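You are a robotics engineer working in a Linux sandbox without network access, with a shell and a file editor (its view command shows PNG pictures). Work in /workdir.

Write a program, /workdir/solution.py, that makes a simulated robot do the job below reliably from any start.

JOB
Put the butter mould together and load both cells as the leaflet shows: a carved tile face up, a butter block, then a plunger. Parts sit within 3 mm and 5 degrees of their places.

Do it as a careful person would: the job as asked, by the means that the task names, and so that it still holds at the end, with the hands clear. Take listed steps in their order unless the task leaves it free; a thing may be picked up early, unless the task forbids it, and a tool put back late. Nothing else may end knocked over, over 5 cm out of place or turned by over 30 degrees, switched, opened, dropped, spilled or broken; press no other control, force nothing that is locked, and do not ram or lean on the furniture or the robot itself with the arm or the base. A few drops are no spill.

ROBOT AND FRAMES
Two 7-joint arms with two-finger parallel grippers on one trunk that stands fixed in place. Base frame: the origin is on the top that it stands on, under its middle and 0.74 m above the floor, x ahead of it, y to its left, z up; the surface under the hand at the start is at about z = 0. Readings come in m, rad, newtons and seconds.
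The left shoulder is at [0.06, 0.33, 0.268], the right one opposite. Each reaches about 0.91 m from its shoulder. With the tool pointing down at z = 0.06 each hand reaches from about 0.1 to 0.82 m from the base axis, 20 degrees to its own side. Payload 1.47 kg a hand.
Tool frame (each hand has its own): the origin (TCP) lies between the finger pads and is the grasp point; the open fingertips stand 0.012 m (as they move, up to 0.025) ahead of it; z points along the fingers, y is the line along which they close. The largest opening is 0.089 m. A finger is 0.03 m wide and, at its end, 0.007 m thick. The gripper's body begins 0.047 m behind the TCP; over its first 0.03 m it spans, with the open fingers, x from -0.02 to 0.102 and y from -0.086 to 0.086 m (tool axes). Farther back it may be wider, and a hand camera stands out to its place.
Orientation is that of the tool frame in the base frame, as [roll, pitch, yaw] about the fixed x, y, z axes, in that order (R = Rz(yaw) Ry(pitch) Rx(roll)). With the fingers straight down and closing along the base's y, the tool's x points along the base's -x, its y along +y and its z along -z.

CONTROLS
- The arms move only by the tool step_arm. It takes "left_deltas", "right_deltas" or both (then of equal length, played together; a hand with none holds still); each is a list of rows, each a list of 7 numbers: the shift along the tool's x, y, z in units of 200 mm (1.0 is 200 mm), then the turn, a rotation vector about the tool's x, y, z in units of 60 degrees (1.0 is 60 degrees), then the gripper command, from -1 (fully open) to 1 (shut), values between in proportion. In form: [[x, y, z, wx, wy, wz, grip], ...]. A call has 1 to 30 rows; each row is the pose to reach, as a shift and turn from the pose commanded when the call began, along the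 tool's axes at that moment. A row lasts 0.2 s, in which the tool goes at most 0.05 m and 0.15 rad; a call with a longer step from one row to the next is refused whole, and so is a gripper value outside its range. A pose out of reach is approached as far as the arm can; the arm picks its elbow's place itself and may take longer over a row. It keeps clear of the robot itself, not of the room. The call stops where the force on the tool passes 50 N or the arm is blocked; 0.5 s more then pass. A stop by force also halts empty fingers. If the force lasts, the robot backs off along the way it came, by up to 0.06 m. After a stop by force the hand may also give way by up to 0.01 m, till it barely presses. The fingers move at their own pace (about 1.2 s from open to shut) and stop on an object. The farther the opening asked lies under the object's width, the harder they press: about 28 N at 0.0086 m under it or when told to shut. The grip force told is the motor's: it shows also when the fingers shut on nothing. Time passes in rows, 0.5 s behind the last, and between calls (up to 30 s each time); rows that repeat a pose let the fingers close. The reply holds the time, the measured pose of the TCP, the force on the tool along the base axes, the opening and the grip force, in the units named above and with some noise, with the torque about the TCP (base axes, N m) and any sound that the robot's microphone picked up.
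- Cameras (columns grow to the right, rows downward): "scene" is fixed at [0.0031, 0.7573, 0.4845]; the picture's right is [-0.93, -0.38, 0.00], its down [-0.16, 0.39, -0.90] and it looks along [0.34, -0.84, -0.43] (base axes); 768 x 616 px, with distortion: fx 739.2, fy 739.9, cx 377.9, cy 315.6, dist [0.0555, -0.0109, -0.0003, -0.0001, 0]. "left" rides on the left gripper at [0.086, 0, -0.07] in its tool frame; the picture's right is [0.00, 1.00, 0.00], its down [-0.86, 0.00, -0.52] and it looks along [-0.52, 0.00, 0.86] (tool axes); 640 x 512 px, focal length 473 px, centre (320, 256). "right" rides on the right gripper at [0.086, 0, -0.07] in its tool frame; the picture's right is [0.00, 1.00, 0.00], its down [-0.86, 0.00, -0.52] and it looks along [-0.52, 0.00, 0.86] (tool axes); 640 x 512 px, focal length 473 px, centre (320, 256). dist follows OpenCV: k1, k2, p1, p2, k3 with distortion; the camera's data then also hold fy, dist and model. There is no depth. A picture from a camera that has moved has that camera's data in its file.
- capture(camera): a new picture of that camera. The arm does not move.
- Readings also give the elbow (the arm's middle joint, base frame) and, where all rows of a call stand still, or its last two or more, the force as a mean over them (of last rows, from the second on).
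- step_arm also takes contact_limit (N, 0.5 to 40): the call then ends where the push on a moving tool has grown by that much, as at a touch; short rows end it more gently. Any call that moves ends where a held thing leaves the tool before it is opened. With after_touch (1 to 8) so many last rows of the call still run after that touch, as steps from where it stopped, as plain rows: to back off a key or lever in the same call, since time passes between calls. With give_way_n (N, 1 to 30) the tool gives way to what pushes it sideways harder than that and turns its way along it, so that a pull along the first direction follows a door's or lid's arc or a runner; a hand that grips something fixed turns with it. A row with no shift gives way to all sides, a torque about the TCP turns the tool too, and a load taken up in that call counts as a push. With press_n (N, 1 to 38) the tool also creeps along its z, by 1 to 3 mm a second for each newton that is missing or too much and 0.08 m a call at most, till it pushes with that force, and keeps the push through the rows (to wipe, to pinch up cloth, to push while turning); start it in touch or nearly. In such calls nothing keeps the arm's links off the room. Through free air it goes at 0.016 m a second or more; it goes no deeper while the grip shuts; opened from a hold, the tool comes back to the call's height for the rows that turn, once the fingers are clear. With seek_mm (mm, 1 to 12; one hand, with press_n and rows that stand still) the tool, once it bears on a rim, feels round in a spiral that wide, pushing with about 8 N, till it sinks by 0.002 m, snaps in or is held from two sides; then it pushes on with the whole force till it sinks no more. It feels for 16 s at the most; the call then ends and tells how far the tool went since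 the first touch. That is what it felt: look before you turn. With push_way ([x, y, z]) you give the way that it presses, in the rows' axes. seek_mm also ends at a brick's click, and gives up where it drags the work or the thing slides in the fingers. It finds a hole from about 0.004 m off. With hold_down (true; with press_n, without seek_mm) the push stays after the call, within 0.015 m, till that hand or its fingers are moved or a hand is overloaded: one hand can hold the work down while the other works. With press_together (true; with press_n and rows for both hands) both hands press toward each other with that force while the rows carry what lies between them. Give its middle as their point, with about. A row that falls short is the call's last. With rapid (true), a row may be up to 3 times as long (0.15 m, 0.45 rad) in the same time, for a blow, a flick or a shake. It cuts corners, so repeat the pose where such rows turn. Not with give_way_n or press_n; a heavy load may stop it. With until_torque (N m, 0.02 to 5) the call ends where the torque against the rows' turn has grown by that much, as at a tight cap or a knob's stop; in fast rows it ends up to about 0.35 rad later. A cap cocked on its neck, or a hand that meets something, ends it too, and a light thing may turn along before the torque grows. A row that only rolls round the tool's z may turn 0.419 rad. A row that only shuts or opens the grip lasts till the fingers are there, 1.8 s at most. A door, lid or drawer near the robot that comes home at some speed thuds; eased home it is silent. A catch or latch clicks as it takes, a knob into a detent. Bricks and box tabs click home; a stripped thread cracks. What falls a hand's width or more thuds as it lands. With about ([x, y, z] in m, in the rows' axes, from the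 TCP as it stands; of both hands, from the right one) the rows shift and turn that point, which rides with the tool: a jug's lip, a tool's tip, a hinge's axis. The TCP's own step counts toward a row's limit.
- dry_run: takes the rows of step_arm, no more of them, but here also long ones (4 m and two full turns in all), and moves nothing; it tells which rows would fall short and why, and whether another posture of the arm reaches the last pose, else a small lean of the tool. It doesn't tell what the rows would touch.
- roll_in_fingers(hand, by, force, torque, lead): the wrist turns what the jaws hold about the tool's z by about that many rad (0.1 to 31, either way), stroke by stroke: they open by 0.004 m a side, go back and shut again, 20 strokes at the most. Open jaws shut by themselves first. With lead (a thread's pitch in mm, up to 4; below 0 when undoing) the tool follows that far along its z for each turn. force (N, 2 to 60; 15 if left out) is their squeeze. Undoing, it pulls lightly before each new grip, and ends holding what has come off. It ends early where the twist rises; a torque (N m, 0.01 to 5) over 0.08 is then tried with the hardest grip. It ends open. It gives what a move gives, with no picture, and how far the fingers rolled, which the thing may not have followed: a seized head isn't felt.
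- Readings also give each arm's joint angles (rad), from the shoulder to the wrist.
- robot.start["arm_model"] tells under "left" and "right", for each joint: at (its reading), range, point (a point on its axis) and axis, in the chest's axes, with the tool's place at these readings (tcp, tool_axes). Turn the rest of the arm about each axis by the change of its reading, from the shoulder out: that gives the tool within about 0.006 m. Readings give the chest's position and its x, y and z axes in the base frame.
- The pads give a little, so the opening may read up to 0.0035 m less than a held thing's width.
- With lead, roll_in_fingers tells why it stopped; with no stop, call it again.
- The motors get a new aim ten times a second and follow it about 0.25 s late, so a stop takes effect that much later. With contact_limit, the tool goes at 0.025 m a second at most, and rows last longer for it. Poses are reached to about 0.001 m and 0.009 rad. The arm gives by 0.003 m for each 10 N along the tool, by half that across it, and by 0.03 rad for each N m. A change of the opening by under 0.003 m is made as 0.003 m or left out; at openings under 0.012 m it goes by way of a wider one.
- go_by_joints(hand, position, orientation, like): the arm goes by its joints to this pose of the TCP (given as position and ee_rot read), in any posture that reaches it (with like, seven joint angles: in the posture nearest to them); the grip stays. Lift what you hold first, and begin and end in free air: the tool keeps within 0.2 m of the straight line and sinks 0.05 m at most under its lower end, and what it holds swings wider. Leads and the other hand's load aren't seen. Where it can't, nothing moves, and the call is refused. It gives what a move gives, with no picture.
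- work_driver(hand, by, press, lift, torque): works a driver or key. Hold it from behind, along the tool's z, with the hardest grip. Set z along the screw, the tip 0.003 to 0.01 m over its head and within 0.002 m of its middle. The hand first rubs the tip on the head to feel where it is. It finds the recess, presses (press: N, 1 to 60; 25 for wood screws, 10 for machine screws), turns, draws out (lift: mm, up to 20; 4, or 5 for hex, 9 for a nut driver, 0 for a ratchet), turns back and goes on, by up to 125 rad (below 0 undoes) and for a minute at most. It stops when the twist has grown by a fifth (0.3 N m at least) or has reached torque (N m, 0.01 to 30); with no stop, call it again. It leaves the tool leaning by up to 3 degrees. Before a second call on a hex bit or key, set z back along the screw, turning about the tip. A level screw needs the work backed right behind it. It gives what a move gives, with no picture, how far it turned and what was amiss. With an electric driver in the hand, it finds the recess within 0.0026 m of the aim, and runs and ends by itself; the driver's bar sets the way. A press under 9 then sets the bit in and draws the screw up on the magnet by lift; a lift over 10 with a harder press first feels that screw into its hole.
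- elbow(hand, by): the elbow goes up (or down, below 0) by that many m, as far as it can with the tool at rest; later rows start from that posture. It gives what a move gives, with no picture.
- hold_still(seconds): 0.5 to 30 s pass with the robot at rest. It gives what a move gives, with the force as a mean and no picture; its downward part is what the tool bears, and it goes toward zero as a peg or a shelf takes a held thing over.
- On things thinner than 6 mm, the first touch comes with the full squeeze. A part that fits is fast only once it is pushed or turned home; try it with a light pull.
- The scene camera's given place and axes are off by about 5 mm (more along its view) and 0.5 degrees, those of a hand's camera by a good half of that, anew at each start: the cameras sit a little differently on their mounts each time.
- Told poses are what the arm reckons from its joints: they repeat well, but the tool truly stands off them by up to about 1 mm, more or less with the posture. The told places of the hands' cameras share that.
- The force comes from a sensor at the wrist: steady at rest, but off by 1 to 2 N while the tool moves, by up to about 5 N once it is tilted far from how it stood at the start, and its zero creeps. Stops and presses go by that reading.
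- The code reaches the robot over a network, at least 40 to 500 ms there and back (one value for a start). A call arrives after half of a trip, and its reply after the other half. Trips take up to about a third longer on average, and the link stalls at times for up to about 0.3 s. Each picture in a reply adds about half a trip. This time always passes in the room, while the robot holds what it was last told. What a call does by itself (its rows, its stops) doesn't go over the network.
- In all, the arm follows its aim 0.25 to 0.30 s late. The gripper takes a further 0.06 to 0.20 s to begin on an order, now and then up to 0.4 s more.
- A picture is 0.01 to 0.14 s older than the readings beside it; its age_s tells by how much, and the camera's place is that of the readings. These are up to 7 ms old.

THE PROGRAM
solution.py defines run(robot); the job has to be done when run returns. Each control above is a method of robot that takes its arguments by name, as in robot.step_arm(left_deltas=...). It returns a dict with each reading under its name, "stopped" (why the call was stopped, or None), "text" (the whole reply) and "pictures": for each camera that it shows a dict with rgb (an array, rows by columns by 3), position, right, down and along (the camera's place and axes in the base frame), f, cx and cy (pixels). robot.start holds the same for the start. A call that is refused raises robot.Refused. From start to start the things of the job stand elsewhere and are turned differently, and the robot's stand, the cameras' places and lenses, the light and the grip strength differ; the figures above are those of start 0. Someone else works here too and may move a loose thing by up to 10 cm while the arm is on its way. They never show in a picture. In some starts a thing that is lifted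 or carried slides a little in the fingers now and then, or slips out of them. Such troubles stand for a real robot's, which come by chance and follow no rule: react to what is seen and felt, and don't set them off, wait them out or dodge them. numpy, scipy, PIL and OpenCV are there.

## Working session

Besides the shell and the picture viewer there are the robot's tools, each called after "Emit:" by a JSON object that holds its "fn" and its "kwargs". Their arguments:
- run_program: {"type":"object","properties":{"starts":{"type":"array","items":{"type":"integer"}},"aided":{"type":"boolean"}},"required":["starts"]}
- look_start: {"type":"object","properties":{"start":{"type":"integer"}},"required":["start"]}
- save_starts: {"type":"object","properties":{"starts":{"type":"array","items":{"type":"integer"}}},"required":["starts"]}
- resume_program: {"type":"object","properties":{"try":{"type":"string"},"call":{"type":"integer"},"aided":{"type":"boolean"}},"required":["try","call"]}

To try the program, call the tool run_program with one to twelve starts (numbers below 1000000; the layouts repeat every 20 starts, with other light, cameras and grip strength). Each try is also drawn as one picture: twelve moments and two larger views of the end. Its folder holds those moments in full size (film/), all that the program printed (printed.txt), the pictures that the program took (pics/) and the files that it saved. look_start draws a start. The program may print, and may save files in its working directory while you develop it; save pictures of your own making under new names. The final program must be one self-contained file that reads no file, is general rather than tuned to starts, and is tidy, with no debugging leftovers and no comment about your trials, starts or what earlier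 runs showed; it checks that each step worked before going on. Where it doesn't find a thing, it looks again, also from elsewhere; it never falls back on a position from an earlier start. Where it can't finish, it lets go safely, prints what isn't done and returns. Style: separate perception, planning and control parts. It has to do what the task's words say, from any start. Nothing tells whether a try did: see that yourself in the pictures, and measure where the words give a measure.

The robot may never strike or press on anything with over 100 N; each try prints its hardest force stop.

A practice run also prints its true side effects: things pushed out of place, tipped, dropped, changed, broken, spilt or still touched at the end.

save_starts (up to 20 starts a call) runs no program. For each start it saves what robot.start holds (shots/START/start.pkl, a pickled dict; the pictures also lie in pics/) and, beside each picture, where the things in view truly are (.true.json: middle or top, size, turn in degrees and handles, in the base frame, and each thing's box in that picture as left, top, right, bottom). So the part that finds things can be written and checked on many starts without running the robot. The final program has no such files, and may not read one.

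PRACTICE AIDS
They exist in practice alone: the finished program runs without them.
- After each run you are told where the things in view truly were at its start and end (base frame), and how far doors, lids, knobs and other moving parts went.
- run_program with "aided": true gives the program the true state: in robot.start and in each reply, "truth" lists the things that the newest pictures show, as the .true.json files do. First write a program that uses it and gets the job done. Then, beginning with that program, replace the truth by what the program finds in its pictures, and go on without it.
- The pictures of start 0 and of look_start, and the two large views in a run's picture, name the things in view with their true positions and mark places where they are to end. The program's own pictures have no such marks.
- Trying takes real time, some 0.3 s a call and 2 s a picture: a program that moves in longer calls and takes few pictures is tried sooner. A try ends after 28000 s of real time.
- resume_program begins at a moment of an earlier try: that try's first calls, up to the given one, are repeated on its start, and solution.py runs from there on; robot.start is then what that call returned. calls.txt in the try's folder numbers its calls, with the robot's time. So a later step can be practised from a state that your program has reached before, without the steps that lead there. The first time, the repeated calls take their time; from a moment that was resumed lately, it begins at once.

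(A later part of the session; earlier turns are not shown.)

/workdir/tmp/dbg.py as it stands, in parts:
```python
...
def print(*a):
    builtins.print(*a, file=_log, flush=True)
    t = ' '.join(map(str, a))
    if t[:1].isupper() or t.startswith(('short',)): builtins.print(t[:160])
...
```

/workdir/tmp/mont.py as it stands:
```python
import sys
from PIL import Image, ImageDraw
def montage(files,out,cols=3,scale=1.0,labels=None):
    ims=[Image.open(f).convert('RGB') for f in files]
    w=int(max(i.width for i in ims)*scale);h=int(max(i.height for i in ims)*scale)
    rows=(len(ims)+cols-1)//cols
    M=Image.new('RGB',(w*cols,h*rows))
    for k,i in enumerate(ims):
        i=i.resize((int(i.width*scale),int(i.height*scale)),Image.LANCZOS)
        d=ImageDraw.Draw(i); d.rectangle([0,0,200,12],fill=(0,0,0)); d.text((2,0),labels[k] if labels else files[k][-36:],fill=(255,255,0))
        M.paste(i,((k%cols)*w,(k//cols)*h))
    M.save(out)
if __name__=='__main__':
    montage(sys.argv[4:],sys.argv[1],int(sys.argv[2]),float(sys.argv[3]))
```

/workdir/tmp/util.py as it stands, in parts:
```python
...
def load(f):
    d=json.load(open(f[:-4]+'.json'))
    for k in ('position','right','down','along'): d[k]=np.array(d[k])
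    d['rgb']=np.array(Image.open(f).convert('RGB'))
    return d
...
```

```bash
cd /workdir && R=$(ls -d runs/030_start175); head -120 $R/log.txt | cut -c1-220
```

```text
find base [0.99 0.99 0.72 0.69 0.63 0.62 0.61 0.6  0.57 0.46 0.46 0.31 0.28 0.24 0.24 0.22 0.22 0.2  0.2  0.16 0.16 0.16 0.15 0.15 0.14 0.14 0.13 0.13 0.13 0.12 0.11 0.1 ]
calibrated [ 0.21 -0.96  2.1  -0.    0.16 -0.1 ] 0.98 [405.3 -79.4  -0.2]
calibrated [ 0.32 -2.74 -2.58 -0.3  -0.14  0.14] 0.98 [404.8 -79.5   0.1]
loose [('nger', [418, -483, 1], 1.0), ('oard', [322, 126, 3], 1.0), ('nger', [309, -487, 2], 1.0), ('tile', [412, -293, 4], 0.98), ('yoke', [300, 341, 4], 0.98), ('yoke', [308, 286, 4], 0.98), ('oard', [315, 176, 2], 0.9
carved tile right at 50.9 picture 14 cost 0.3 lean 0 wrist 90 r 354 width 52 True
   hover [ 0.17  0.28  0.31 -0.    0.   -0.14] [1.0] 54
   down [ 0.26  0.32 -0.02  0.    0.    0.13] [1.0] 54
   shut 52.4 26.0 [-0.4  0.   0.5] [-0.75  0.14  0.05 -0.21 -0.23  0.03] [-0.696, 0.073, 0.78, 2.669, -0.134, 0.421, -1.466]
   held tight [ 0.84 -0.35  0.05  0.01  0.02 -0.06] 1.0 1.0 48 *
   carving 0.044 0.046
   held tight [ 0.19 -0.15  4.37 -0.   -0.13 -0.04] 0.79 0.85 47 *
   base [ 0.87 -0.59 -0.38 -0.    0.01  0.13] 0.96 144
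   settled 0 0.64
   stopped: stopped in row 8 (right hand): the force on the tool changed by as much as was asked; the comma [ 407.9 -113.3   59.1] [-0.1  0.2 -0.7] 52.4
   down to [ 0.14  0.05  2.69  0.03  0.1  -0.25] [-0.1  0.2 -0.7] [0.02, 0.01, 0.0]
   held tight [ 0.07  0.02 -0.03 -0.   -0.12 -0.01] 0.81 0.87 47 
   held wide  [ 0.34  0.01  0.03  0.   -0.98  0.1 ] 1.0 1.0 49 *
   base [-0.41 -0.05  0.03  0.   -0.    0.  ] 0.99 145
   settled 0 0.94
   stopped: stopped in row 7 (right hand): the force on the tool changed by as much as was asked; the comma [ 408.6 -113.7   57.8] [-0.4  1.  -0.1] 52.4
   down to [ 0.99  0.48  1.33 -0.22 -0.31 -0.01] [-0.4  1.  -0.1] [0.0, -0.04, -0.02]
   base [-0.14  0.15  0.18 -0.   -0.01  0.01] 0.99 188
   check [ 0.76 -0.61  0.49 -0.35 -0.03  0.09] 0.96 54 1.1 0.4
carved tile right at 110.8 picture 20 cost 6.4 lean 12 wrist 219 r 173 width 52 True
   hover [ 0.17  0.53 -0.87  0.    0.    0.11] [0.92] 52
   stopped: stopped in row 7 (right hand): the force on the tool changed by as much as was asked; the comma [ 203.6 -431.6   34.1] [-0.1 -0.1  0.7] 62.4
Trying again: the fingers met something beside the carved tile
loose [('oard', [322, 126, 3], 1.0), ('lock', [293, -381, 2], 0.99), ('nger', [419, -484, 2], 0.98), ('lock', [416, -388, 2], 0.98), ('yoke', [300, 341, 4], 0.98), ('yoke', [308, 286, 4], 0.98), ('nger', [308, -487, 1], 
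   fallen? 3 1 [ 202. -428.    6.] 2 0.93 0.93 202
fallen [('tile', [203, -427, 9], 0, 0.93)]
carved tile right at 142.7 picture 25 cost 6.0 lean 12 wrist 132 r 172 width 52 True
short right [ 207. -425.  119.] [ -93.72   -4.43 -116.81    0.01    0.56   -0.13] [-1.272, -1.353, -0.171, 2.834, 0.185, 1.698, -1.672]
short right [ 207. -425.  119.] [ -91.49   -4.36 -113.2     0.01    0.55   -0.11] [-1.272, -1.363, -0.152, 2.847, 0.188, 1.689, -1.658]
Trying again: the way to the carved tile is not free
loose [('oard', [322, 126, 3], 1.0), ('nger', [418, -483, 3], 0.99), ('lock', [415, -388, 2], 0.99), ('nger', [308, -487, 2], 0.98), ('yoke', [300, 341, 4], 0.98), ('yoke', [308, 286, 4], 0.98), ('lock', [293, -381, 2], 
   fallen? 3 1 [ 202. -428.    7.] 2 0.94 0.93 204
fallen [('tile', [202, -428, 8], 0, 0.94)]
carved tile right at 163.1 picture 29 cost 10.4 lean 18 wrist 311 r 172 width 52 True
short right [ 209. -426.  119.] [ 132.83   10.08 -130.59    1.24    0.     -2.78] [-1.412, -1.365, -0.318, 2.772, 0.216, 1.773, -1.609]
short right [ 209. -426.  119.] [ 132.83   10.08 -130.59    1.24    0.     -2.78] [-1.412, -1.365, -0.318, 2.77, 0.216, 1.773, -1.609]
Trying again: the way to the carved tile is not free
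loose [('oard', [322, 126, 3], 1.0), ('nger', [419, -483, 3], 0.99), ('nger', [309, -487, 2], 0.99), ('lock', [416, -388, 1], 0.99), ('yoke', [300, 341, 4], 0.98), ('yoke', [308, 286, 4], 0.98), ('oard', [315, 176, 2], 0
   fallen? 3 1 [ 202. -428.    7.] 2 0.96 0.96 206
fallen [('tile', [202, -427, 9], 0, 0.94)]
carved tile right at 184.7 picture 33 cost 10.8 lean 12 wrist 131 r 172 width 52 True
short right [ 206. -426.  119.] [ -94.     -5.66 -118.7     0.01    0.57   -0.11] [-1.286, -1.347, -0.178, 2.827, 0.188, 1.705, -1.684]
short right [ 206. -426.  119.] [ -89.61   -5.45 -112.27    0.01    0.54   -0.11] [-1.253, -1.367, -0.157, 2.852, 0.18, 1.684, -1.644]
Trying again: the way to the carved tile is not free
loose [('oard', [322, 126, 3], 1.0), ('lock', [293, -381, 1], 1.0), ('nger', [418, -483, 3], 0.99), ('nger', [308, -487, 2], 0.98), ('yoke', [300, 341, 4], 0.98), ('lock', [415, -388, 2], 0.98), ('yoke', [308, 286, 4], 0
   fallen? 3 1 [ 202. -428.    7.] 2 0.94 0.94 202
fallen [('tile', [202, -428, 9], 0, 0.93)]
carved tile right at 200.6 picture 37 cost 11.5 lean 0 wrist 130 r 173 width 52 True
short right [ 202. -428.  119.] [ -68.6    -6.08 -144.95    0.02    0.44   -0.12] [-1.269, -1.316, -0.272, 2.798, 0.175, 1.719, -1.71]
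short right [ 202. -428.  119.] [ -63.23   -6.34 -132.95    0.02    0.41   -0.11] [-1.286, -1.346, -0.22, 2.84, 0.188, 1.698, -1.693]
Trying again: the way to the carved tile is not free
loose [('oard', [322, 126, 3], 1.0), ('lock', [293, -381, 2], 0.99), ('nger', [418, -483, 2], 0.99), ('yoke', [300, 341, 4], 0.98), ('nger', [309, -488, 2], 0.98), ('yoke', [308, 286, 4], 0.98), ('oard', [315, 176, 2], 0
   fallen? 3 1 [ 202. -428.    7.] 2 0.93 0.93 206
fallen [('tile', [203, -426, 10], 0, 0.93)]
carved tile right at 217.6 picture 41 cost 7.5 lean 18 wrist 39 r 172 width 52 True
   hover [-0.23 -0.26 -1.72 -0.    0.    0.01] [0.91] 52
   stopped: stopped in row 7 (right hand): the force on the tool changed by as much as was asked; the comma [ 204.9 -432.9   35.1] [-0.5  0.4  1.2] 63.2
Trying again: the fingers met something beside the carved tile
loose [('nger', [419, -483, 3], 1.0), ('oard', [322, 126, 3], 1.0), ('nger', [308, -486, 2], 0.99), ('lock', [416, -388, 1], 0.99), ('yoke', [300, 341, 4], 0.98), ('lock', [294, -381, 1], 0.98), ('yoke', [308, 286, 4], 0
   fallen? 3 1 [ 202. -428.    7.] 2 0.89 0.89 202
fallen [('tile', [202, -428, 8], 0, 0.94)]
carved tile right at 247.9 picture 46 cost 14.4 lean 18 wrist 312 r 173 width 52 True
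short right [ 209. -426.  119.] [ 132.65    7.9  -131.91    1.26    0.01   -2.81] [-1.344, -1.368, -0.342, 2.766, 0.195, 1.756, -1.588]
short right [ 209. -426.  119.] [ 132.65    7.9  -131.91    1.26    0.01   -2.81] [-1.344, -1.368, -0.342, 2.766, 0.195, 1.756, -1.588]
Trying again: the way to the carved tile is not free
loose [('oard', [322, 126, 3], 1.0), ('nger', [308, -487, 2], 1.0), ('nger', [418, -483, 3], 0.99), ('yoke', [300, 341, 4], 0.98), ('yoke', [308, 286, 4], 0.98), ('oard', [315, 176, 2], 0.98), ('lock', [293, -381, 1], 0.
   fallen? 3 1 [ 202. -428.    7.] 2 0.95 0.95 204
fallen [('tile', [203, -427, 10], 0, 0.93)]
carved tile right at 266.1 picture 50 cost 14.3 lean 12 wrist 132 r 172 width 52 True
short right [ 207. -426.  119.] [ -94.06   -4.99 -116.95    0.01    0.56   -0.12] [-1.264, -1.349, -0.173, 2.833, 0.18, 1.696, -1.667]
short right [ 207. -426.  119.] [ -88.91   -4.08 -110.48    0.01    0.53   -0.11] [-1.229, -1.368, -0.157, 2.857, 0.171, 1.674, -1.621]
Trying again: the way to the carved tile is not free
loose [('oard', [322, 126, 3], 1.0), ('nger', [309, -487, 2], 0.99), ('nger', [418, -483, 2], 0.99), ('lock', [415, -388, 2], 0.99), ('lock', [293, -381, 2], 0.99), ('yoke', [300, 341, 4], 0.98), ('yoke', [308, 286, 4], 
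   fallen? 3 1 [ 202. -428.    7.] 2 0.95 0.95 202
fallen [('tile', [202, -427, 9], 0, 0.94)]
Not done: the carved tile could not be fitted. Not fitted: 1 x carved tile, 2 x long wall, 3 x cross board, 2 x yoke, 2 x butter block, 2 x plunger.
```

```bash
cd /workdir && cat tmp/show.py | head -40; python3 tmp/show.py 030_start175 3 0.8 21 22 23 25 42 43; grep -n "" runs/030_start175/calls.txt | sed -n 1,5p | cut -c1-200
```

```text
import sys,glob,pickle,cv2; sys.path.insert(0,'/workdir/tmp')
from PIL import Image
from mont import montage
r=glob.glob('/workdir/runs/'+sys.argv[1]+'*')[0]; out=[];lab=[]
for n in sys.argv[4:]:
    d=pickle.load(open(f'{r}/p{int(n):03d}.pkl','rb')); k=len(out)
    Image.fromarray(cv2.imdecode(d['rgb'],1)).save(f'/workdir/tmp/e{k}.png'); out.append(f'/workdir/tmp/e{k}.png'); lab.append(n+' '+d['tag'])
montage(out,'/workdir/tmp/m1.png',int(sys.argv[2]),float(sys.argv[3]),lab)
1:1 4.3 s step_arm
2:2 4.4 s capture
3:3 6.3 s step_arm
4:4 6.5 s capture
5:5 8.6 s step_arm
```

View /workdir/tmp/m1.png

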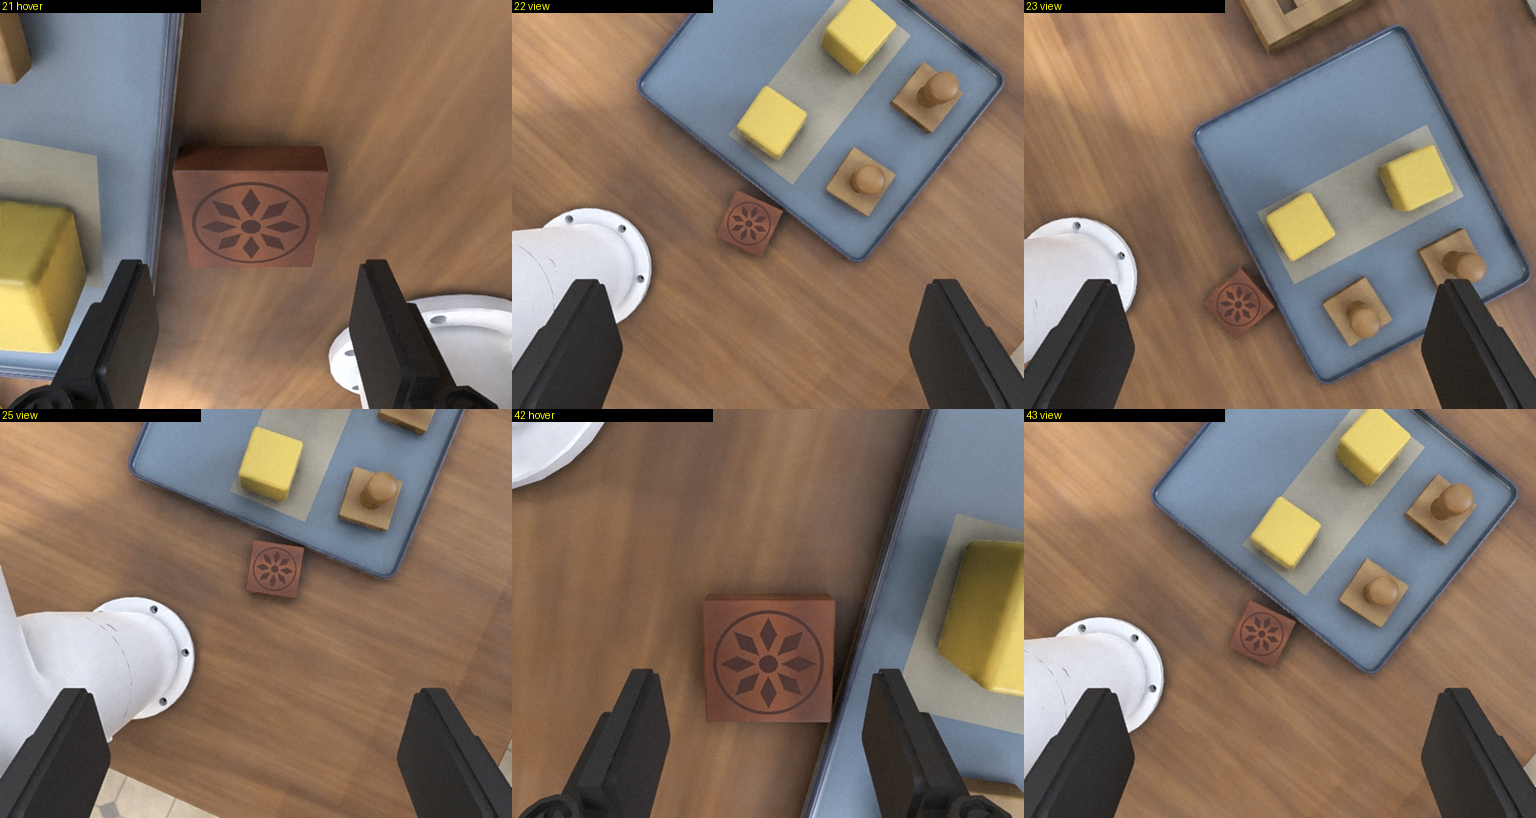

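```bash
cd /workdir && sed -n 4p runs/030_start175/log.txt; ls -d runs/*start15 runs/*start115 runs/*start35 2>/dev/null; grep -h "carved tile right" runs/*start115/log.txt runs/*start15/log.txt; python3 - <<'E'
import json,glob
for s in range(20):
    T={}
    for f in glob.glob(f'/workdir/shots/{s}/pics/*.true.json'):
        d=json.load(open(f))
        for t in (d if isinstance(d,list) else d.get('things',[])):
            T[t['name']]=t
    if s==15: print(T)
    break
print(glob.glob('/workdir/shots/15/*'),glob.glob('/workdir/shots/15/pics/*'))
print(open(glob.glob('/workdir/shots/15/pics/*scene*.true.json')[0]).read()[:3000])
E
```

```text
loose [('nger', [418, -483, 1], 1.0), ('oard', [322, 126, 3], 1.0), ('nger', [309, -487, 2], 1.0), ('tile', [412, -293, 4], 0.98), ('yoke', [300, 341, 4], 0.98), ('yoke', [308, 286, 4], 0.98), ('oard', [315, 176, 2], 0.98), ('lock', [416, -388, 1], 0.97), ('wall', [451, 255, 3], 0.96), ('oard', [308, 225, 3], 0.95), ('wall', [401, 248, 3], 0.93), ('lock', [292, -381, 2], 0.92), ('tile', [203, -428, 1], 0.89)]
runs/008_start15
runs/014_start15
runs/019_start115
carved tile right at 41.5 picture 14 cost 0.3 lean 0 wrist 90 r 355
carved tile right at 94.0 picture 18 cost 4.7 lean -12 wrist 220 r 174
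carved tile right at 115.1 picture 20 cost 8.5 lean -6 wrist 131 r 173
carved tile right at 41.4 picture 14 lean 0 wrist 90 r 355
carved tile right at 95.0 picture 18 lean -12 wrist 221 r 173
carved tile right at 137.8 picture 21 lean -12 wrist 132 r 173
['/workdir/shots/15/start.pkl', '/workdir/shots/15/pics'] ['/workdir/shots/15/pics/000_scene.png', '/workdir/shots/15/pics/000_left.json', '/workdir/shots/15/pics/000_left.png', '/workdir/shots/15/pics/000_scene.json', '/workdir/shots/15/pics/000_scene.true.json', '/workdir/shots/15/pics/000_right.true.json', '/workdir/shots/15/pics/000_right.png', '/workdir/shots/15/pics/000_left.true.json', '/workdir/shots/15/pics/000_right.json']
{"time_s": 0.0, "things": [{"name": "mould base", "centre": [0.406, -0.079, 0.015], "size": [0.25, 0.14, 0.03], "yaw": -87.0, "tilt": 0, "foot_top_z": [0.0, 0.03], "box": [298, 340, 439, 404]}, {"name": "long mould wall", "centre": [0.452, 0.255, 0.042], "size": [0.21, 0.014, 0.076], "yaw": -82.0, "tilt": 0, "foot_top_z": [0.004, 0.08], "box": [300, 286, 353, 343]}, {"name": "long mould wall", "centre": [0.402, 0.249, 0.042], "size": [0.21, 0.014, 0.076], "yaw": 98.0, "tilt": 0, "foot_top_z": [0.004, 0.08], "box": [278, 288, 330, 345]}, {"name": "cross board", "centre": [0.31, 0.226, 0.041], "size": [0.01, 0.062, 0.074], "yaw": -82.0, "tilt": 0, "foot_top_z": [0.004, 0.078], "box": [243, 301, 276, 343]}, {"name": "cross board", "centre": [0.316, 0.177, 0.041], "size": [0.01, 0.062, 0.074], "yaw": -82.0, "tilt": 0, "foot_top_z": [0.004, 0.078], "box": [253, 305, 286, 348]}, {"name": "cross board", "centre": [0.323, 0.127, 0.041], "size": [0.01, 0.062, 0.074], "yaw": -82.0, "tilt": 0, "foot_top_z": [0.004, 0.078], "box": [263, 310, 298, 354]}, {"name": "mould yoke", "centre": [0.302, 0.341, 0.022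], "size": [0.016, 0.107, 0.036], "yaw": -82.0, "tilt": 0, "foot_top_z": [0.004, 0.04], "box": [216, 310, 244, 332]}, {"name": "mould yoke", "centre": [0.309, 0.287, 0.022], "size": [0.016, 0.107, 0.036], "yaw": -82.0, "tilt": 0, "foot_top_z": [0.004, 0.04], "box": [225, 316, 244, 337]}, {"name": "carved tile", "centre": [0.413, -0.292, 0.012], "size": [0.052, 0.052, 0.016], "yaw": -84.0, "tilt": 0, "foot_top_z": [0.004, 0.02], "box": [399, 397, 443, 423]}, {"name": "butter block", "centre": [0.416, -0.387, 0.024], "size": [0.05, 0.05, 0.04], "yaw": -91.0, "tilt": 0, "foot_top_z": [0.004, 0.044], "box": [433, 401, 483, 444]}, {"name": "butter plunger", "centre": [0.419, -0.482, 0.03], "size": [0.052, 0.052, 0.052], "yaw": -88.0, "tilt": 0, "foot_top_z": [0.004, 0.056], "box": [466, 419, 526, 473]}, {"name": "carved tile", "centre": [0.203, -0.426, 0.008], "size": [0.052, 0.052, 0.016], "yaw": -165.0, "tilt": 0, "foot_top_z": [0.0, 0.016], "box": [280, 450, 342, 486]}, {"name": "butter block", "centre": [0.294, -0.38, 0.024], "size": [0.05, 0.05, 0.04], "yaw": 6.0, "tilt": 0, "foot_top_z": [0.004, 0.044], "box": [343, 410, 394, 456]}, {"name": "butter plunger", "centre": [0.309, -0.486, 0.03], "size": [0.052, 0.052, 0.052], "yaw": -83.0, "tilt": 0, "foot_top_z": [0.004, 0.056], "box": [384, 431, 445, 489]}, {"name": "wall tray", "centre": [0.368, 0.244, 0.006], "size": [0.3, 0.25, 0.012], "yaw": -82.0, "tilt": 0, "foot_top_z": [0.0, 0.012], "box": [208, 321, 377, 362]}, {"name": "print tray", "centre": [0.361, -0.389, 0.006], "size": [0.3, 0.25, 0.011], "yaw": -88.0, "tilt": 0, "foot_top_z": [0.0, 0.011], "box": [293, 394, 568, 506]}]}
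```

```bash
cd /workdir && python3 - <<'E'
import glob,re,numpy as np,pickle
np.set_printoptions(suppress=True,linewidth=200,precision=2)
Q=[];S=[]
for f in glob.glob('runs/0[23]*/log.txt'):
    for l in open(f):
        m=re.search(r'\[([-\d., e]+)\]\s*$',l)
        if l.startswith('   shut') and m:
            q=np.array(eval(m.group(1)))
            if len(q)==7: Q.append(q)
        if l.startswith('short') and m:
            S.append((f[5:17],l.strip()[:170]))
Q=np.array(Q);print(len(Q))
for p in (0,1,5,50,95,99,100): print(p,np.percentile(Q,p,axis=0))
M=pickle.load(open('shots/0/start.pkl','rb'))['arm_model']
print(M['left']['range'])
last=None
for f,l in sorted(S):
    k=(f,l[:28])
    if k!=last and f>'026': print(f,l)
    last=k
E
```

```text
458
0 [-2.27 -1.5  -1.51  1.13 -1.4  -1.01 -2.75]
1 [-1.38 -1.49 -1.33  1.93 -0.6   0.05 -2.68]
5 [-0.87 -0.7  -0.47  2.42 -0.21  0.39 -2.43]
50 [-0.01 -0.3   0.15  2.88  0.04  0.6  -0.62]
95 [0.77 0.07 1.16 3.04 0.63 0.99 0.43]
99 [1.78 0.45 1.75 3.06 1.23 1.16 1.45]
100 [2.73 1.19 2.5  3.12 2.08 1.44 1.69]
[[-3.05433, 3.05433], [-2.02458, 2.05949], [-3.05433, 3.05433], [-0.05236, 3.15905], [-3.05433, 3.05433], [-1.65806, 3.10669], [-3.05433, 3.05433]]
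030_start160 short left [300. 480. 290.] [ 1.18  2.66  1.7   0.   -0.   -0.  ] [0.197, -0.84, -0.532, 2.443, -0.387, 1.471, -2.051]
030_start162 short left [326. -67.  95.] [-0.58 -1.02 -4.41 -0.01 -0.01  0.  ] [0.553, 0.244, 0.449, 2.159, -0.178, 0.789, -2.335]
030_start162 short left [400. -93. 210.] [-0.83 -2.77  1.55 -0.01 -0.    0.  ] [0.335, 0.304, 0.632, 1.777, -0.213, 1.126, 0.723]
030_start162 short left [402. -86.  95.] [ 1.57 -1.06 -3.89  0.    0.   -0.  ] [0.52, 0.417, 0.401, 1.918, -0.239, 0.857, 0.737]
030_start163 short left [ 308. -431.  169.] [-341.06  -91.97  -12.57    0.02    0.02    0.2 ] [0.318, 1.227, 1.606, 1.365, 1.876, -1.658, -3.06]
030_start163 short left [300. 480. 290.] [ 341.76 -151.31   48.1     0.04    0.05   -0.19] [-0.4, 1.162, 1.998, 2.086, 2.101, -1.655, -3.063]
030_start163 short left [325. 107. 280.] [-0.34  4.18 27.2   0.01  0.   -0.01] [-0.405, 1.133, 2.016, 2.073, 2.126, -1.655, -3.058]
030_start163 short left [343. -76. 230.] [-1.96  1.64 17.35  0.   -0.   -0.  ] [0.262, 1.185, 1.681, 1.429, 1.897, -1.656, -3.063]
030_start163 short left [353. -52. 355.] [-56.02  -6.49 142.91   0.2   -0.47  -0.52] [0.258, 1.197, 1.672, 1.442, 1.887, -1.644, -3.058]
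030_start163 short left [361. -72. 169.] [-10.64  49.66 -15.56   0.03  -0.    -1.2 ] [0.086, 1.215, 1.682, 1.625, 1.908, -1.642, -3.067]
030_start163 short left [362. -71. 168.] [-14.92  48.18 -20.47   0.02   0.    -1.24] [0.094, 1.199, 1.662, 1.578, 1.934, -1.644, -3.063]
030_start163 short left [362. -72. 169.] [-12.67  48.99 -17.32   0.02  -0.    -1.22] [0.093, 1.215, 1.681, 1.602, 1.913, -1.651, -3.058]
030_start163 short right [ 300. -480.  290.] [ 0.17  3.04 -1.3   0.   -0.   -0.01] [0.22, -0.822, -0.538, 2.423, -0.389, 1.475, -2.051]
030_start163 short right [136. 211. 143.] [-11.15   1.96  -1.3   -0.    -0.     0.  ] [0.714, 0.419, 0.791, 1.883, -0.34, 0.986, -0.028]
030_start163 short right [139. 182. 280.] [ -1.43   1.82 127.18   0.     0.    -0.  ] [0.611, 0.344, 0.869, 1.972, -0.302, 0.949, -0.052]
030_start163 short right [139. 200. 230.] [ 0.3   1.07 82.59  0.    0.    0.  ] [0.71, 0.414, 0.794, 1.883, -0.335, 0.99, -0.031]
030_start163 short right [362. -69. 154.] [ 2.16  0.43 -3.24 -0.    0.01 -0.01] [0.241, -0.155, 0.457, 2.412, 0.108, 0.86, 0.216]
030_start163 short right [461. 296. 294.] [ -6.43 -34.33  -2.39   0.    -0.    -0.01] [0.82, 1.011, 0.017, 0.436, 0.524, 1.614, -1.408]
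030_start165 short left [130. 403. 296.] [ 26.68 -12.06  16.31  -0.06  -0.     0.1 ] [-0.756, -1.307, -0.379, 2.704, 0.176, 1.826, -1.716]
030_start165 short left [149. 356. 296.] [ 24.4  -32.3   15.04  -0.03  -0.     0.06] [0.133, -1.459, -0.529, 2.707, 0.005, 1.749, -1.37]
030_start165 short left [149. 357. 296.] [ 24.56 -32.39  15.14  -0.03   0.     0.06] [0.183, -1.489, -0.55, 2.707, -0.021, 1.749, -1.323]
030_start165 short right [ 300. -480.  290.] [ 0.08  1.52 -2.7  -0.    0.   -0.  ] [-1.663, 1.758, 2.543, 2.272, -0.969, 2.402, -1.14]
030_start165 short right [163. 317. 143.] [ 5.45 32.2  -7.06 -0.   -0.01 -0.08] [-1.049, -0.798, 2.15, 1.503, 0.738, 1.173, 0.946]
030_start165 short right [164. 319. 143.] [  6.61  37.8  -10.46   0.    -0.01  -0.09] [-1.072, -0.796, 2.157, 1.477, 0.726, 1.22, 0.937]
030_start165 short right [165. 317. 143.] [-32.04 -73.92 -28.06   0.    -0.01   0.26] [0.881, 0.456, 0.539, 1.7, -0.258, 1.004, -1.335]
030_start165 short right [165. 318. 143.] [-21.5  -98.29 -26.4    0.    -0.01   0.15] [0.962, 0.353, 0.431, 1.824, -0.164, 0.948, -1.487]
030_start165 short right [167. 284. 230.] [ 0.84  4.87 72.03 -0.   -0.   -0.  ] [-1.047, -0.787, 2.142, 1.491, 0.73, 1.192, 0.951]
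030_start165 short right [169. 280. 230.] [ 1.62  2.06 66.35  0.   -0.    0.  ] [-1.072, -0.785, 2.147, 1.457, 0.716, 1.244, 0.946]
030_start165 short right [183. 217. 230.] [-0.73 -3.48 66.1   0.   -0.    0.  ] [0.962, 0.351, 0.431, 1.826, -0.164, 0.948, -1.487]
030_start165 short right [194. 241. 230.] [ 0.03 -2.81 62.75  0.    0.   -0.  ] [0.885, 0.457, 0.539, 1.695, -0.26, 1.007, -1.332]
030_start166 short left [285.  32. 210.] [ 0.21  0.93  1.3   0.   -0.   -0.03] [0.072, -0.443, 0.778, 2.403, 0.356, 1.082, -0.721]
030_start168 short right [331. 294. 280.] [-1.72 -0.23  9.99  0.   -0.   -0.  ] [-1.847, -1.103, 2.217, 0.304, 0.808, 1.824, -0.557]
030_start170 short right [ 163. -370.  293.] [-1.41 14.11 -1.07 -0.02  0.    0.02] [-0.37, -1.326, -0.469, 2.697, 0.089, 1.775, -1.613]
030_start170 short right [ 236. -320.  143.] [-89.42  -7.76 -83.35  -0.     0.61  -0.19] [-0.504, -1.372, -0.152, 2.841, 0.15, 1.681, -1.588]
030_start172 short left [137. 377. 295.] [ 29.69 -26.13  18.45  -0.05   0.     0.09] [-0.384, -1.33, -0.412, 2.712, 0.148, 1.799, -1.653]
030_start172 short left [270. 364. 144.] [ -69.12   -0.6  -112.3    -0.21    0.38    0.91] [-0.525, -1.44, -0.222, 2.871, 0.182, 1.649, -1.428]
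030_start172 short right [ 254. -391.  144.] [-108.62   10.33  -92.97    0.04    0.57   -0.45] [-1.009, -1.374, -0.175, 2.833, 0.199, 1.695, -1.599]
030_start175 short right [ 202. -428.  119.] [ -63.23   -6.34 -132.95    0.02    0.41   -0.11] [-1.286, -1.346, -0.22, 2.84, 0.188, 1.698, -1.693]
030_start175 short right [ 206. -426.  119.] [ -89.61   -5.45 -112.27    0.01    0.54   -0.11] [-1.253, -1.367, -0.157, 2.852, 0.18, 1.684, -1.644]
030_start175 short right [ 207. -425.  119.] [ -91.49   -4.36 -113.2     0.01    0.55   -0.11] [-1.272, -1.363, -0.152, 2.847, 0.188, 1.689, -1.658]
030_start175 short right [ 207. -426.  119.] [ -88.91   -4.08 -110.48    0.01    0.53   -0.11] [-1.229, -1.368, -0.157, 2.857, 0.171, 1.674, -1.621]
030_start175 short right [ 209. -426.  119.] [ 132.65    7.9  -131.91    1.26    0.01   -2.81] [-1.344, -1.368, -0.342, 2.766, 0.195, 1.756, -1.588]
```

```bash
cd /workdir && grep -v "^   \(held\|base\|wall\|settled\|check\|fallen?\)" runs/030_start163/log.txt | cut -c1-230 | awk '/FAKE/{c++} c>=1' | head -90
```

```text
FAKE drop carved tile -0.6 [ 292. -304.   57.] picture 22 133.1
LOST carved tile [ 292. -304.   57.] 42.2 136.4
Trying again: the carved tile slipped out of the fingers
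loose [('nger', [422, -482, 2], 1.0), ('oard', [301, 139, 2], 1.0), ('oard', [305, 89, 3], 0.99), ('tile', [292, -305, 4], 0.99), ('lock', [413, -387, 1], 0.99), ('nger', [313, -495, 2], 0.99), ('yoke', [295, 305, 3], 0.97), ('wal
fallen [('tile', [292, -305, 12], 0, 0.99)]
carved tile right at 154.7 picture 26 cost 1.1 lean 6 wrist 185 r 233 width 52 True
   hover [ 0.12 -0.4  -0.92 -0.    0.    0.  ] [1.0] 54
   down [-0.05  0.25  0.    0.    0.   -0.11] [1.0] 52
   shut 52.5 26.5 [0.  0.  0.3] [ 0.55  0.12 -0.67 -0.11  0.1  -0.19] [-0.028, -0.269, 0.155, 2.981, 0.099, 0.531, 0.009]
   carving 0.067 0.072
   stopped: stopped in row 7 (right hand): the force on the tool changed by as much as was asked; the comma [366.6 -70.3  53.4] [-0.1  0.2  0.4] 52.5
   down to [ 0.4  -0.29  0.52 -0.08  0.11  0.04] [-0.1  0.2  0.4] [0.01, -0.05, 0.0]
untwist [-2.204, 1.34, 2.375, 2.356, -0.798, 1.906, -1.529]
long wall left at 208.3 picture 31 cost 0.4 lean 0 wrist 115 r 353 width 14 True
   hover [ 0.39 -0.71  0.68  0.   -0.    0.06] [0.98, 0.74] 126
   down [-0.05 -0.22  0.17  0.   -0.   -0.03] [1.0, 0.71] 75
   shut 13.9 25.0 [-1.1 -0.7  0. ] [ 0.04 -0.02  0.38 -0.09  0.12 -0.2 ] [0.332, -0.101, 0.023, 2.653, 0.007, 0.592, -1.136]
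   stopped: stopped in row 11 (left hand): the force on the tool changed by as much as was asked; the comma [ 339.7 -113.4   92.8] [0.1 0.4 1.6] 13.9
   down to [ 0.13  0.36  0.15  0.22  0.01 -0.13] [0.1 0.4 1.6] [0.01, 0.2, -0.07]
long wall left at 274.7 picture 35 cost 0.4 lean 0 wrist 112 r 399 width 14 True
   hover [-0.39  0.78  0.48 -0.    0.    0.1 ] [0.87, 0.73] 126
   down [ 0.21  0.23  0.27 -0.    0.    0.01] [0.96, 0.68] 75
   shut 13.9 28.2 [-0.3 -0.3  0. ] [ 0.14  0.32  0.29 -0.21 -0.04 -0.27] [0.279, 0.037, 0.023, 2.491, -0.002, 0.618, -1.176]
   stopped: stopped in row 10 (left hand): the force on the tool changed by as much as was asked; the comma [321.3 -46.4  97.6] [-0.4  0.   1. ] 13.9
   down to [-0.68  0.23 -0.04 -0.    0.23  0.01] [-0.4  0.   1. ] [0.05, 0.13, -0.01]
cross board left at 310.1 picture 39 cost 0.6 lean 0 wrist 49 r 343 width 10 True
   hover [ 1.19  0.38 -0.36 -0.    0.    0.28] [0.97] 68
   down [ 0.2   0.08 -0.01 -0.    0.   -0.04] [0.99] 68
   shut 9.9 27.7 [ 0.  -0.3  0.1] [-0.04 -0.01 -0.49 -0.09  0.22 -0.27] [0.562, -0.136, 0.208, 2.67, 0.051, 0.609, -2.325]
   stopped: stopped in row 9 (left hand): the force on the tool changed by as much as was asked; the comman [329.1 -75.3 106.9] [0. 0. 0.] 9.9
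   down to [ 0.04  0.26 -0.02 -0.1   0.05 -0.19] [0. 0. 0.] [-0.01, 0.01, 0.02]
cross board left at 356.9 picture 43 cost 0.7 lean 0 wrist 43 r 307 width 10 True
   hover [ 1.66  0.47  0.48 -0.    0.    0.28] [0.97] 68
   down [ 0.36  0.04  0.04 -0.    0.   -0.06] [1.0] 68
   shut 9.9 27.7 [-0.2 -0.6 -0.5] [-0.08 -0.28  0.07 -0.33 -0.12 -0.05] [0.541, -0.257, 0.127, 2.791, 0.049, 0.607, -2.429]
   stopped: stopped in row 8 (left hand): the force on the tool changed by as much as was asked; the comman [266.6 -93.1 109. ] [-0.2  1.  -0.4] 9.9
   down to [ 0.92 -0.47 -0.71  0.19  0.12  0.32] [-0.2  1.  -0.4] [0.15, 0.05, 0.03]
cross board left at 408.9 picture 47 cost 0.6 lean 0 wrist 216 r 275 width 10 True
   hover [ 1.49  0.33  0.71 -0.    0.    0.06] [0.98] 68
   down [ 0.48  0.1   0.64 -0.    0.    0.02] [0.95] 68
   shut 9.9 27.9 [ 0.1 -0.2 -0.2] [-0.26  0.22  0.89  0.1   0.11 -0.2 ] [0.202, -0.435, 0.4, 2.911, 0.271, 0.653, 0.438]
FAKE drop cross board 0.0 [298. 189. 155.] picture 49 425.8
LOST cross board [298. 190. 156.] 0.0 429.3
Trying again: the cross board slipped out of the fingers
loose [('nger', [422, -482, 2], 1.0), ('lock', [413, -387, 1], 0.99), ('nger', [313, -495, 2], 0.99), ('yoke', [295, 305, 2], 0.97), ('yoke', [301, 250, 4], 0.96), ('lock', [302, -399, 1], 0.94)]
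fallen [('oard', [135, 211, 5], 90, 0.98)]
cross board right at 204.3 picture 53 cost 23.6 lean 1 wrist 166 r 547 width 62.0 False
short right [136. 211. 143.] [-11.15   1.96  -1.3   -0.    -0.     0.  ] [0.714, 0.419, 0.791, 1.883, -0.34, 0.986, -0.028]
short right [136. 211. 143.] [-11.22   1.65  -0.99  -0.    -0.     0.  ] [0.712, 0.419, 0.792, 1.887, -0.34, 0.983, -0.028]
Trying again: the way to the cross board is not free
short right [139. 200. 230.] [ 0.3   1.07 82.59  0.    0.    0.  ] [0.71, 0.414, 0.794, 1.883, -0.335, 0.99, -0.031]
short right [139. 200. 230.] [ 0.3   1.07 82.69  0.    0.    0.  ] [0.71, 0.414, 0.794, 1.883, -0.335, 0.99, -0.031]
short right [ 300. -480.  290.] [ 0.17  3.04 -1.3   0.   -0.   -0.01] [0.22, -0.822, -0.538, 2.423, -0.389, 1.475, -2.051]
loose [('nger', [422, -482, 2], 1.0), ('lock', [413, -387, 1], 0.99), ('nger', [313, -495, 2], 0.99), ('yoke', [296, 305, 4], 0.95), ('lock', [302, -399, 1], 0.94), ('yoke', [300, 250, 3], 0.9)]
fallen [('oard', [135, 212, 4], 90, 0.99)]
cross board left at 483.0 picture 57 cost 25.7 lean 2 wrist 159 r 140 width 62.0 False
   hover [ 0.55  0.97 -0.34  0.32  0.04  1.2 ] [1.0] 66
Trying again: the hand did not reach the cross board
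loose [('nger', [422, -482, 2], 1.0), ('lock', [413, -387, 1], 0.99), ('nger', [313, -495, 2], 0.99), ('yoke', [296, 304, 4], 0.96), ('lock', [302, -399, 1], 0.94), ('yoke', [300, 250, 4], 0.9)]
fallen [('oard', [135, 212, 4], 89, 0.98)]
cross board right at 472.7 picture 62 cost 25.7 lean 2 wrist 165 r 547 width 62.0 False
   hover [ 0.43  1.16 -0.74  1.61 -0.36  0.64] [0.99] 67
   down [ 0.11  0.09 -0.44 -0.07  0.02  0.17] [1.0] 67
   shut 62.4 25.5 [-0.6 -0.1  0.3] [ 0.01  0.11 -0.14  0.18  0.26 -0.01] [0.754, 0.593, 0.682, 2.037, -0.559, 0.689, 0.113]
short right [139. 182. 280.] [ -1.51   1.7  126.98   0.     0.    -0.  ] [0.611, 0.344, 0.869, 1.972, -0.302, 0.951, -0.052]
short right [139. 182. 280.] [ -1.43   1.82 127.18   0.     0.    -0.  ] [0.611, 0.344, 0.869, 1.972, -0.302, 0.949, -0.052]
   hover [-0.7   0.05 -0.69 -0.65  0.13  0.92] [0.82] 72
   down [-0.6  -0.06 -0.06  0.01  0.12  0.13] [0.85] 72
   shut 9.9 27.8 [-0.1 -3.3 -0.4] [-0.44  0.09  0.03  0.25 -0.09  0.27] [-0.749, -0.45, 1.539, 1.932, 1.26, 0.913, 0.262]
Refused: it found no way there; nothing moved
Refused: it found no way there; nothing moved
   stopped: stopped in row 4 (left hand): the force on the tool changed by as much as was asked; the comman [393.9 -58.8 107.1] [-0.2 -0.2  0.3] 9.9
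   down to [ 0.07 -0.23  4.31 -0.07 -0.21  0.31] [-0.2 -0.2  0.3] [0.04, 0.01, 0.01]
   stopped: stopped in row 8 (left hand): the force on the tool changed by as much as was asked; the comman [393.7 -59.  107.5] [-0.4 -0.1 -0.1] 9.9
   down to [ 0.01 -0.17  0.47 -0.1   0.15  0.1 ] [-0.4 -0.1 -0.1] [0.07, -0.01, 0.02]
yoke left at 625.2 picture 69 cost 0.6 lean 0 wrist 203 r 253 width 16 True
   hover [ 0.05 -0.21 -0.72 -0.    0.    0.09] [1.0] 72
   down [-0.16  0.01  0.02  0.    0.    0.02] [0.99] 72
   shut 15.8 25.4 [ 0.  -0.4 -0.5] [-0.16 -0.37 -0.22 -0.03 -0.11 -0.  ] [0.164, -0.382, 0.201, 3.002, 0.152, 0.522, 0.302]
   down to [-0.81 -0.25  4.58  0.03  0.11  0.04] [-0.2  0.2 -0.8] [-0.03, -0.01, 0.02]
yoke left at 667.3 picture 73 cost 0.7 lean 0 wrist 191 r 237 width 16 True
   hover [ 0.06  0.37 -1.25  0.    0.    0.03] [0.99] 72
   down [-0.14  0.09  0.21  0.    0.    0.04] [0.97] 72
   shut 15.8 25.9 [-0.2 -0.2 -0.2] [ 0.29 -0.07 -0.22  0.2  -0.11 -0.07] [0.042, -0.452, 0.089, 3.054, 0.072, 0.539, 0.147]
   down to [ 0.43 -0.32  4.14  0.02  0.17 -0.01] [-0.2  0.1 -0.8] [0.03, 0.0, 0.01]
butter block right at 584.1 picture 77 cost 0.6 lean 0 wrist 168 r 357 width 50 True
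   hover [-1.38  0.27  1.13 -0.    0.    0.55] [1.0] 60
   down [-0.31  0.01  0.31  0.    0.   -0.03] [1.0] 60
   shut 47.9 3.6 [0.3 0.1 0.1] [ 0.51 -0.35  0.11  0.09 -0.29  0.12] [-0.873, -0.014, 0.716, 2.655, 0.019, 0.503, -0.23]
   down to [-0.83 -0.2  31.43  0.09 -0.08  0.24] [-0.2  0.1 -1.2] [-0.02, -0.03, 0.01]
```

```bash
cd /workdir && grep -v "^   \(held\|base\|wall\|settled\|check\|fallen?\)" runs/030_start163/log.txt | cut -c1-230 | awk '/FAKE/{c++} c>=1' | sed -n 91,150p; grep -h "Refused" runs/0[23]*/log.txt | sort | uniq -c
```

```text
butter block right at 741.9 picture 80 cost 0.5 lean 0 wrist 154 r 252 width 50 True
   hover [-0.1   0.26  1.12 -0.    0.    0.42] [1.0] 60
   down [-0.05 -0.1   0.41  0.    0.   -0.02] [1.0] 60
   shut 47.9 4.4 [-0.3  0.   1.2] [ 0.05 -0.01  0.37  0.21  0.23  0.07] [-0.637, -0.401, 0.457, 3.0, 0.358, 0.531, -0.7]
FAKE drop butter block -0.3 [ 302. -399.  108.] picture 82 758.3
LOST butter block [ 302. -399.  108.] 46.5 761.6
Trying again: the butter block slipped out of the fingers
loose [('nger', [313, -494, 2], 0.99), ('nger', [423, -482, 2], 0.99), ('lock', [310, -426, 3], 0.69)]
fallen [('lock', [308, -430, 27], 89, 0.93)]
butter block right at 778.2 picture 86 cost 7.4 lean 1 wrist 150 r 268 width 40.00000000000001 False
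   hover [-0.73  0.32 -0.6   0.75  0.32 -0.54] [1.0] 60
   down [ 0.    0.15  0.14  0.11 -0.01 -0.07] [1.0] 60
   shut 38.3 4.7 [-0.3  0.1  0.7] [ 0.07 -0.2  -0.25 -0.02  0.12 -0.35] [-0.761, -0.347, 0.457, 2.943, 0.281, 0.541, -0.728]
   hover [-0.24  2.92 -1.52  0.43 -0.82  0.99] [0.9] 71
   down [ 0.07  0.28 -0.42  0.19  0.06  0.16] [0.86] 71
   shut 49.2 7.7 [-1.7 -1.8 -1.1] [ 0.67 -0.39 -0.29 -0.03  0.1   0.13] [0.211, 1.002, 1.682, 1.309, 2.079, -1.009, 0.061]
Refused: it found no way there; nothing moved
Refused: it found no way there; nothing moved
Refused: it found no way there; nothing moved
short left [362. -71. 168.] [-16.15  48.14 -20.57   0.01   0.    -1.25] [0.101, 1.203, 1.66, 1.56, 1.937, -1.653, -3.065]
short left [362. -71. 168.] [-14.92  48.18 -20.47   0.02   0.    -1.24] [0.094, 1.199, 1.662, 1.578, 1.934, -1.644, -3.063]
short left [362. -72. 169.] [-15.61  49.   -19.08   0.01   0.    -1.24] [0.096, 1.199, 1.662, 1.578, 1.934, -1.644, -3.063]
short left [362. -72. 169.] [-14.16  48.99 -17.67   0.01  -0.    -1.23] [0.096, 1.201, 1.662, 1.585, 1.934, -1.642, -3.067]
short left [362. -72. 169.] [-14.1   48.9  -17.72   0.01  -0.    -1.23] [0.096, 1.201, 1.662, 1.583, 1.934, -1.642, -3.067]
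short left [362. -72. 169.] [-12.67  48.99 -17.32   0.02  -0.    -1.22] [0.093, 1.215, 1.681, 1.602, 1.913, -1.651, -3.058]
short left [361. -72. 169.] [-12.15  49.33 -16.98   0.03  -0.    -1.21] [0.089, 1.216, 1.682, 1.607, 1.913, -1.649, -3.061]
short left [361. -72. 169.] [-11.14  48.68 -16.38   0.02  -0.    -1.21] [0.093, 1.216, 1.681, 1.606, 1.913, -1.649, -3.061]
short left [361. -72. 169.] [-11.09  49.43 -16.16   0.03  -0.    -1.21] [0.089, 1.216, 1.682, 1.613, 1.913, -1.648, -3.065]
short left [361. -72. 169.] [-10.64  49.66 -15.56   0.03  -0.    -1.2 ] [0.086, 1.215, 1.682, 1.625, 1.908, -1.642, -3.067]
Trying again: the hand does not get over the mould
short left [ 308. -431.  169.] [-353.47  -96.19  -13.7     0.02    0.02    0.22] [0.264, 1.222, 1.623, 1.431, 1.885, -1.653, -3.06]
short left [ 308. -431.  169.] [-341.06  -91.97  -12.57    0.02    0.02    0.2 ] [0.318, 1.227, 1.606, 1.365, 1.876, -1.658, -3.06]
short left [353. -52. 355.] [-57.78  -8.01 145.58   0.2   -0.48  -0.54] [0.274, 1.203, 1.66, 1.419, 1.885, -1.655, -3.056]
short left [353. -52. 355.] [-56.02  -6.49 142.91   0.2   -0.47  -0.52] [0.258, 1.197, 1.672, 1.442, 1.887, -1.644, -3.058]
find base [0.71 0.69 0.31 0.26 0.24 0.22 0.22 0.21 0.2  0.18 0.18 0.17 0.17 0.16 0.15]
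short left [343. -76. 230.] [-1.96  1.64 17.35  0.   -0.   -0.  ] [0.262, 1.185, 1.681, 1.429, 1.897, -1.656, -3.063]
short left [343. -76. 230.] [-2.02  2.4   9.6  -0.    0.01 -0.01] [0.258, 1.176, 1.691, 1.422, 1.908, -1.663, -3.058]
short left [300. 480. 290.] [ 349.88 -156.19   49.2     0.04    0.05   -0.19] [-0.37, 1.159, 1.981, 2.058, 2.091, -1.653, -3.063]
short left [300. 480. 290.] [ 341.76 -151.31   48.1     0.04    0.05   -0.19] [-0.4, 1.162, 1.998, 2.086, 2.101, -1.655, -3.063]
butter block right at 830.2 picture 96 cost 0.4 lean 2 wrist 134 r 382 width 50 True
   hover [-0.18  3.13 -0.45 -0.02  0.01 -0.86] [0.29] 71
Trying again: the butter block is not where it was seen
loose [('nger', [313, -494, 2], 0.99), ('nger', [423, -482, 2], 0.99)]
fallen [('lock', [360, -73, 96], 55, 0.73)]
butter block right at 897.6 picture 101 cost 7.6 lean 0 wrist 202 r 395 width 50.0 False
   hover [ 0.05  0.19  0.29  0.03 -0.59  0.07] [0.66] 38
   down [-0.07 -0.14 -0.15 -0.11 -0.11  0.02] [0.72] 38
   shut 48.5 6.1 [0.4 0.1 0.7] [ 0.41  0.25 -0.92  0.06  0.2  -0.12] [0.37, -0.106, 0.34, 2.457, 0.038, 0.787, 0.367]
short left [325. 107. 280.] [-1.17  3.16 29.89  0.01  0.   -0.01] [-0.401, 1.148, 2.016, 2.079, 2.112, -1.662, -3.053]
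short left [325. 107. 280.] [-0.34  4.18 27.2   0.01  0.   -0.01] [-0.405, 1.133, 2.016, 2.073, 2.126, -1.655, -3.058]
   hover [-1.21 -0.15 -1.16 -1.06  0.04  0.66] [0.59] 71
   down [ 0.06 -0.   -0.08 -0.06  0.09  0.12] [0.55] 71
   shut 47.2 2.2 [-0.6 -2.   1. ] [-0.16 -1.79 -0.44  0.54 -0.18  0.05] [2.73, -0.658, -1.508, 2.239, 0.442, -0.072, -2.723]
Refused: it found no way there; nothing moved
Refused: it found no way there; nothing moved
LOST butter block [380. 250. 271.] 46.5 959.2
Trying again: the butter block slipped out of the fingers
short right [461. 296. 294.] [ -7.28 -34.84  -2.44   0.    -0.    -0.01] [0.831, 1.004, -0.031, 0.449, 0.565, 1.618, -1.421]
short right [461. 296. 294.] [ -6.43 -34.33  -2.39   0.    -0.    -0.01] [0.82, 1.011, 0.017, 0.436, 0.524, 1.614, -1.408]
loose [('nger', [313, -494, 2], 0.99), ('nger', [423, -482, 2], 0.99)]
      1 Refused [0.2, 0, 0, 2.1, 0, 1, -1] it found no way there; nothing moved
     58 Refused: it found no way there; nothing moved
```

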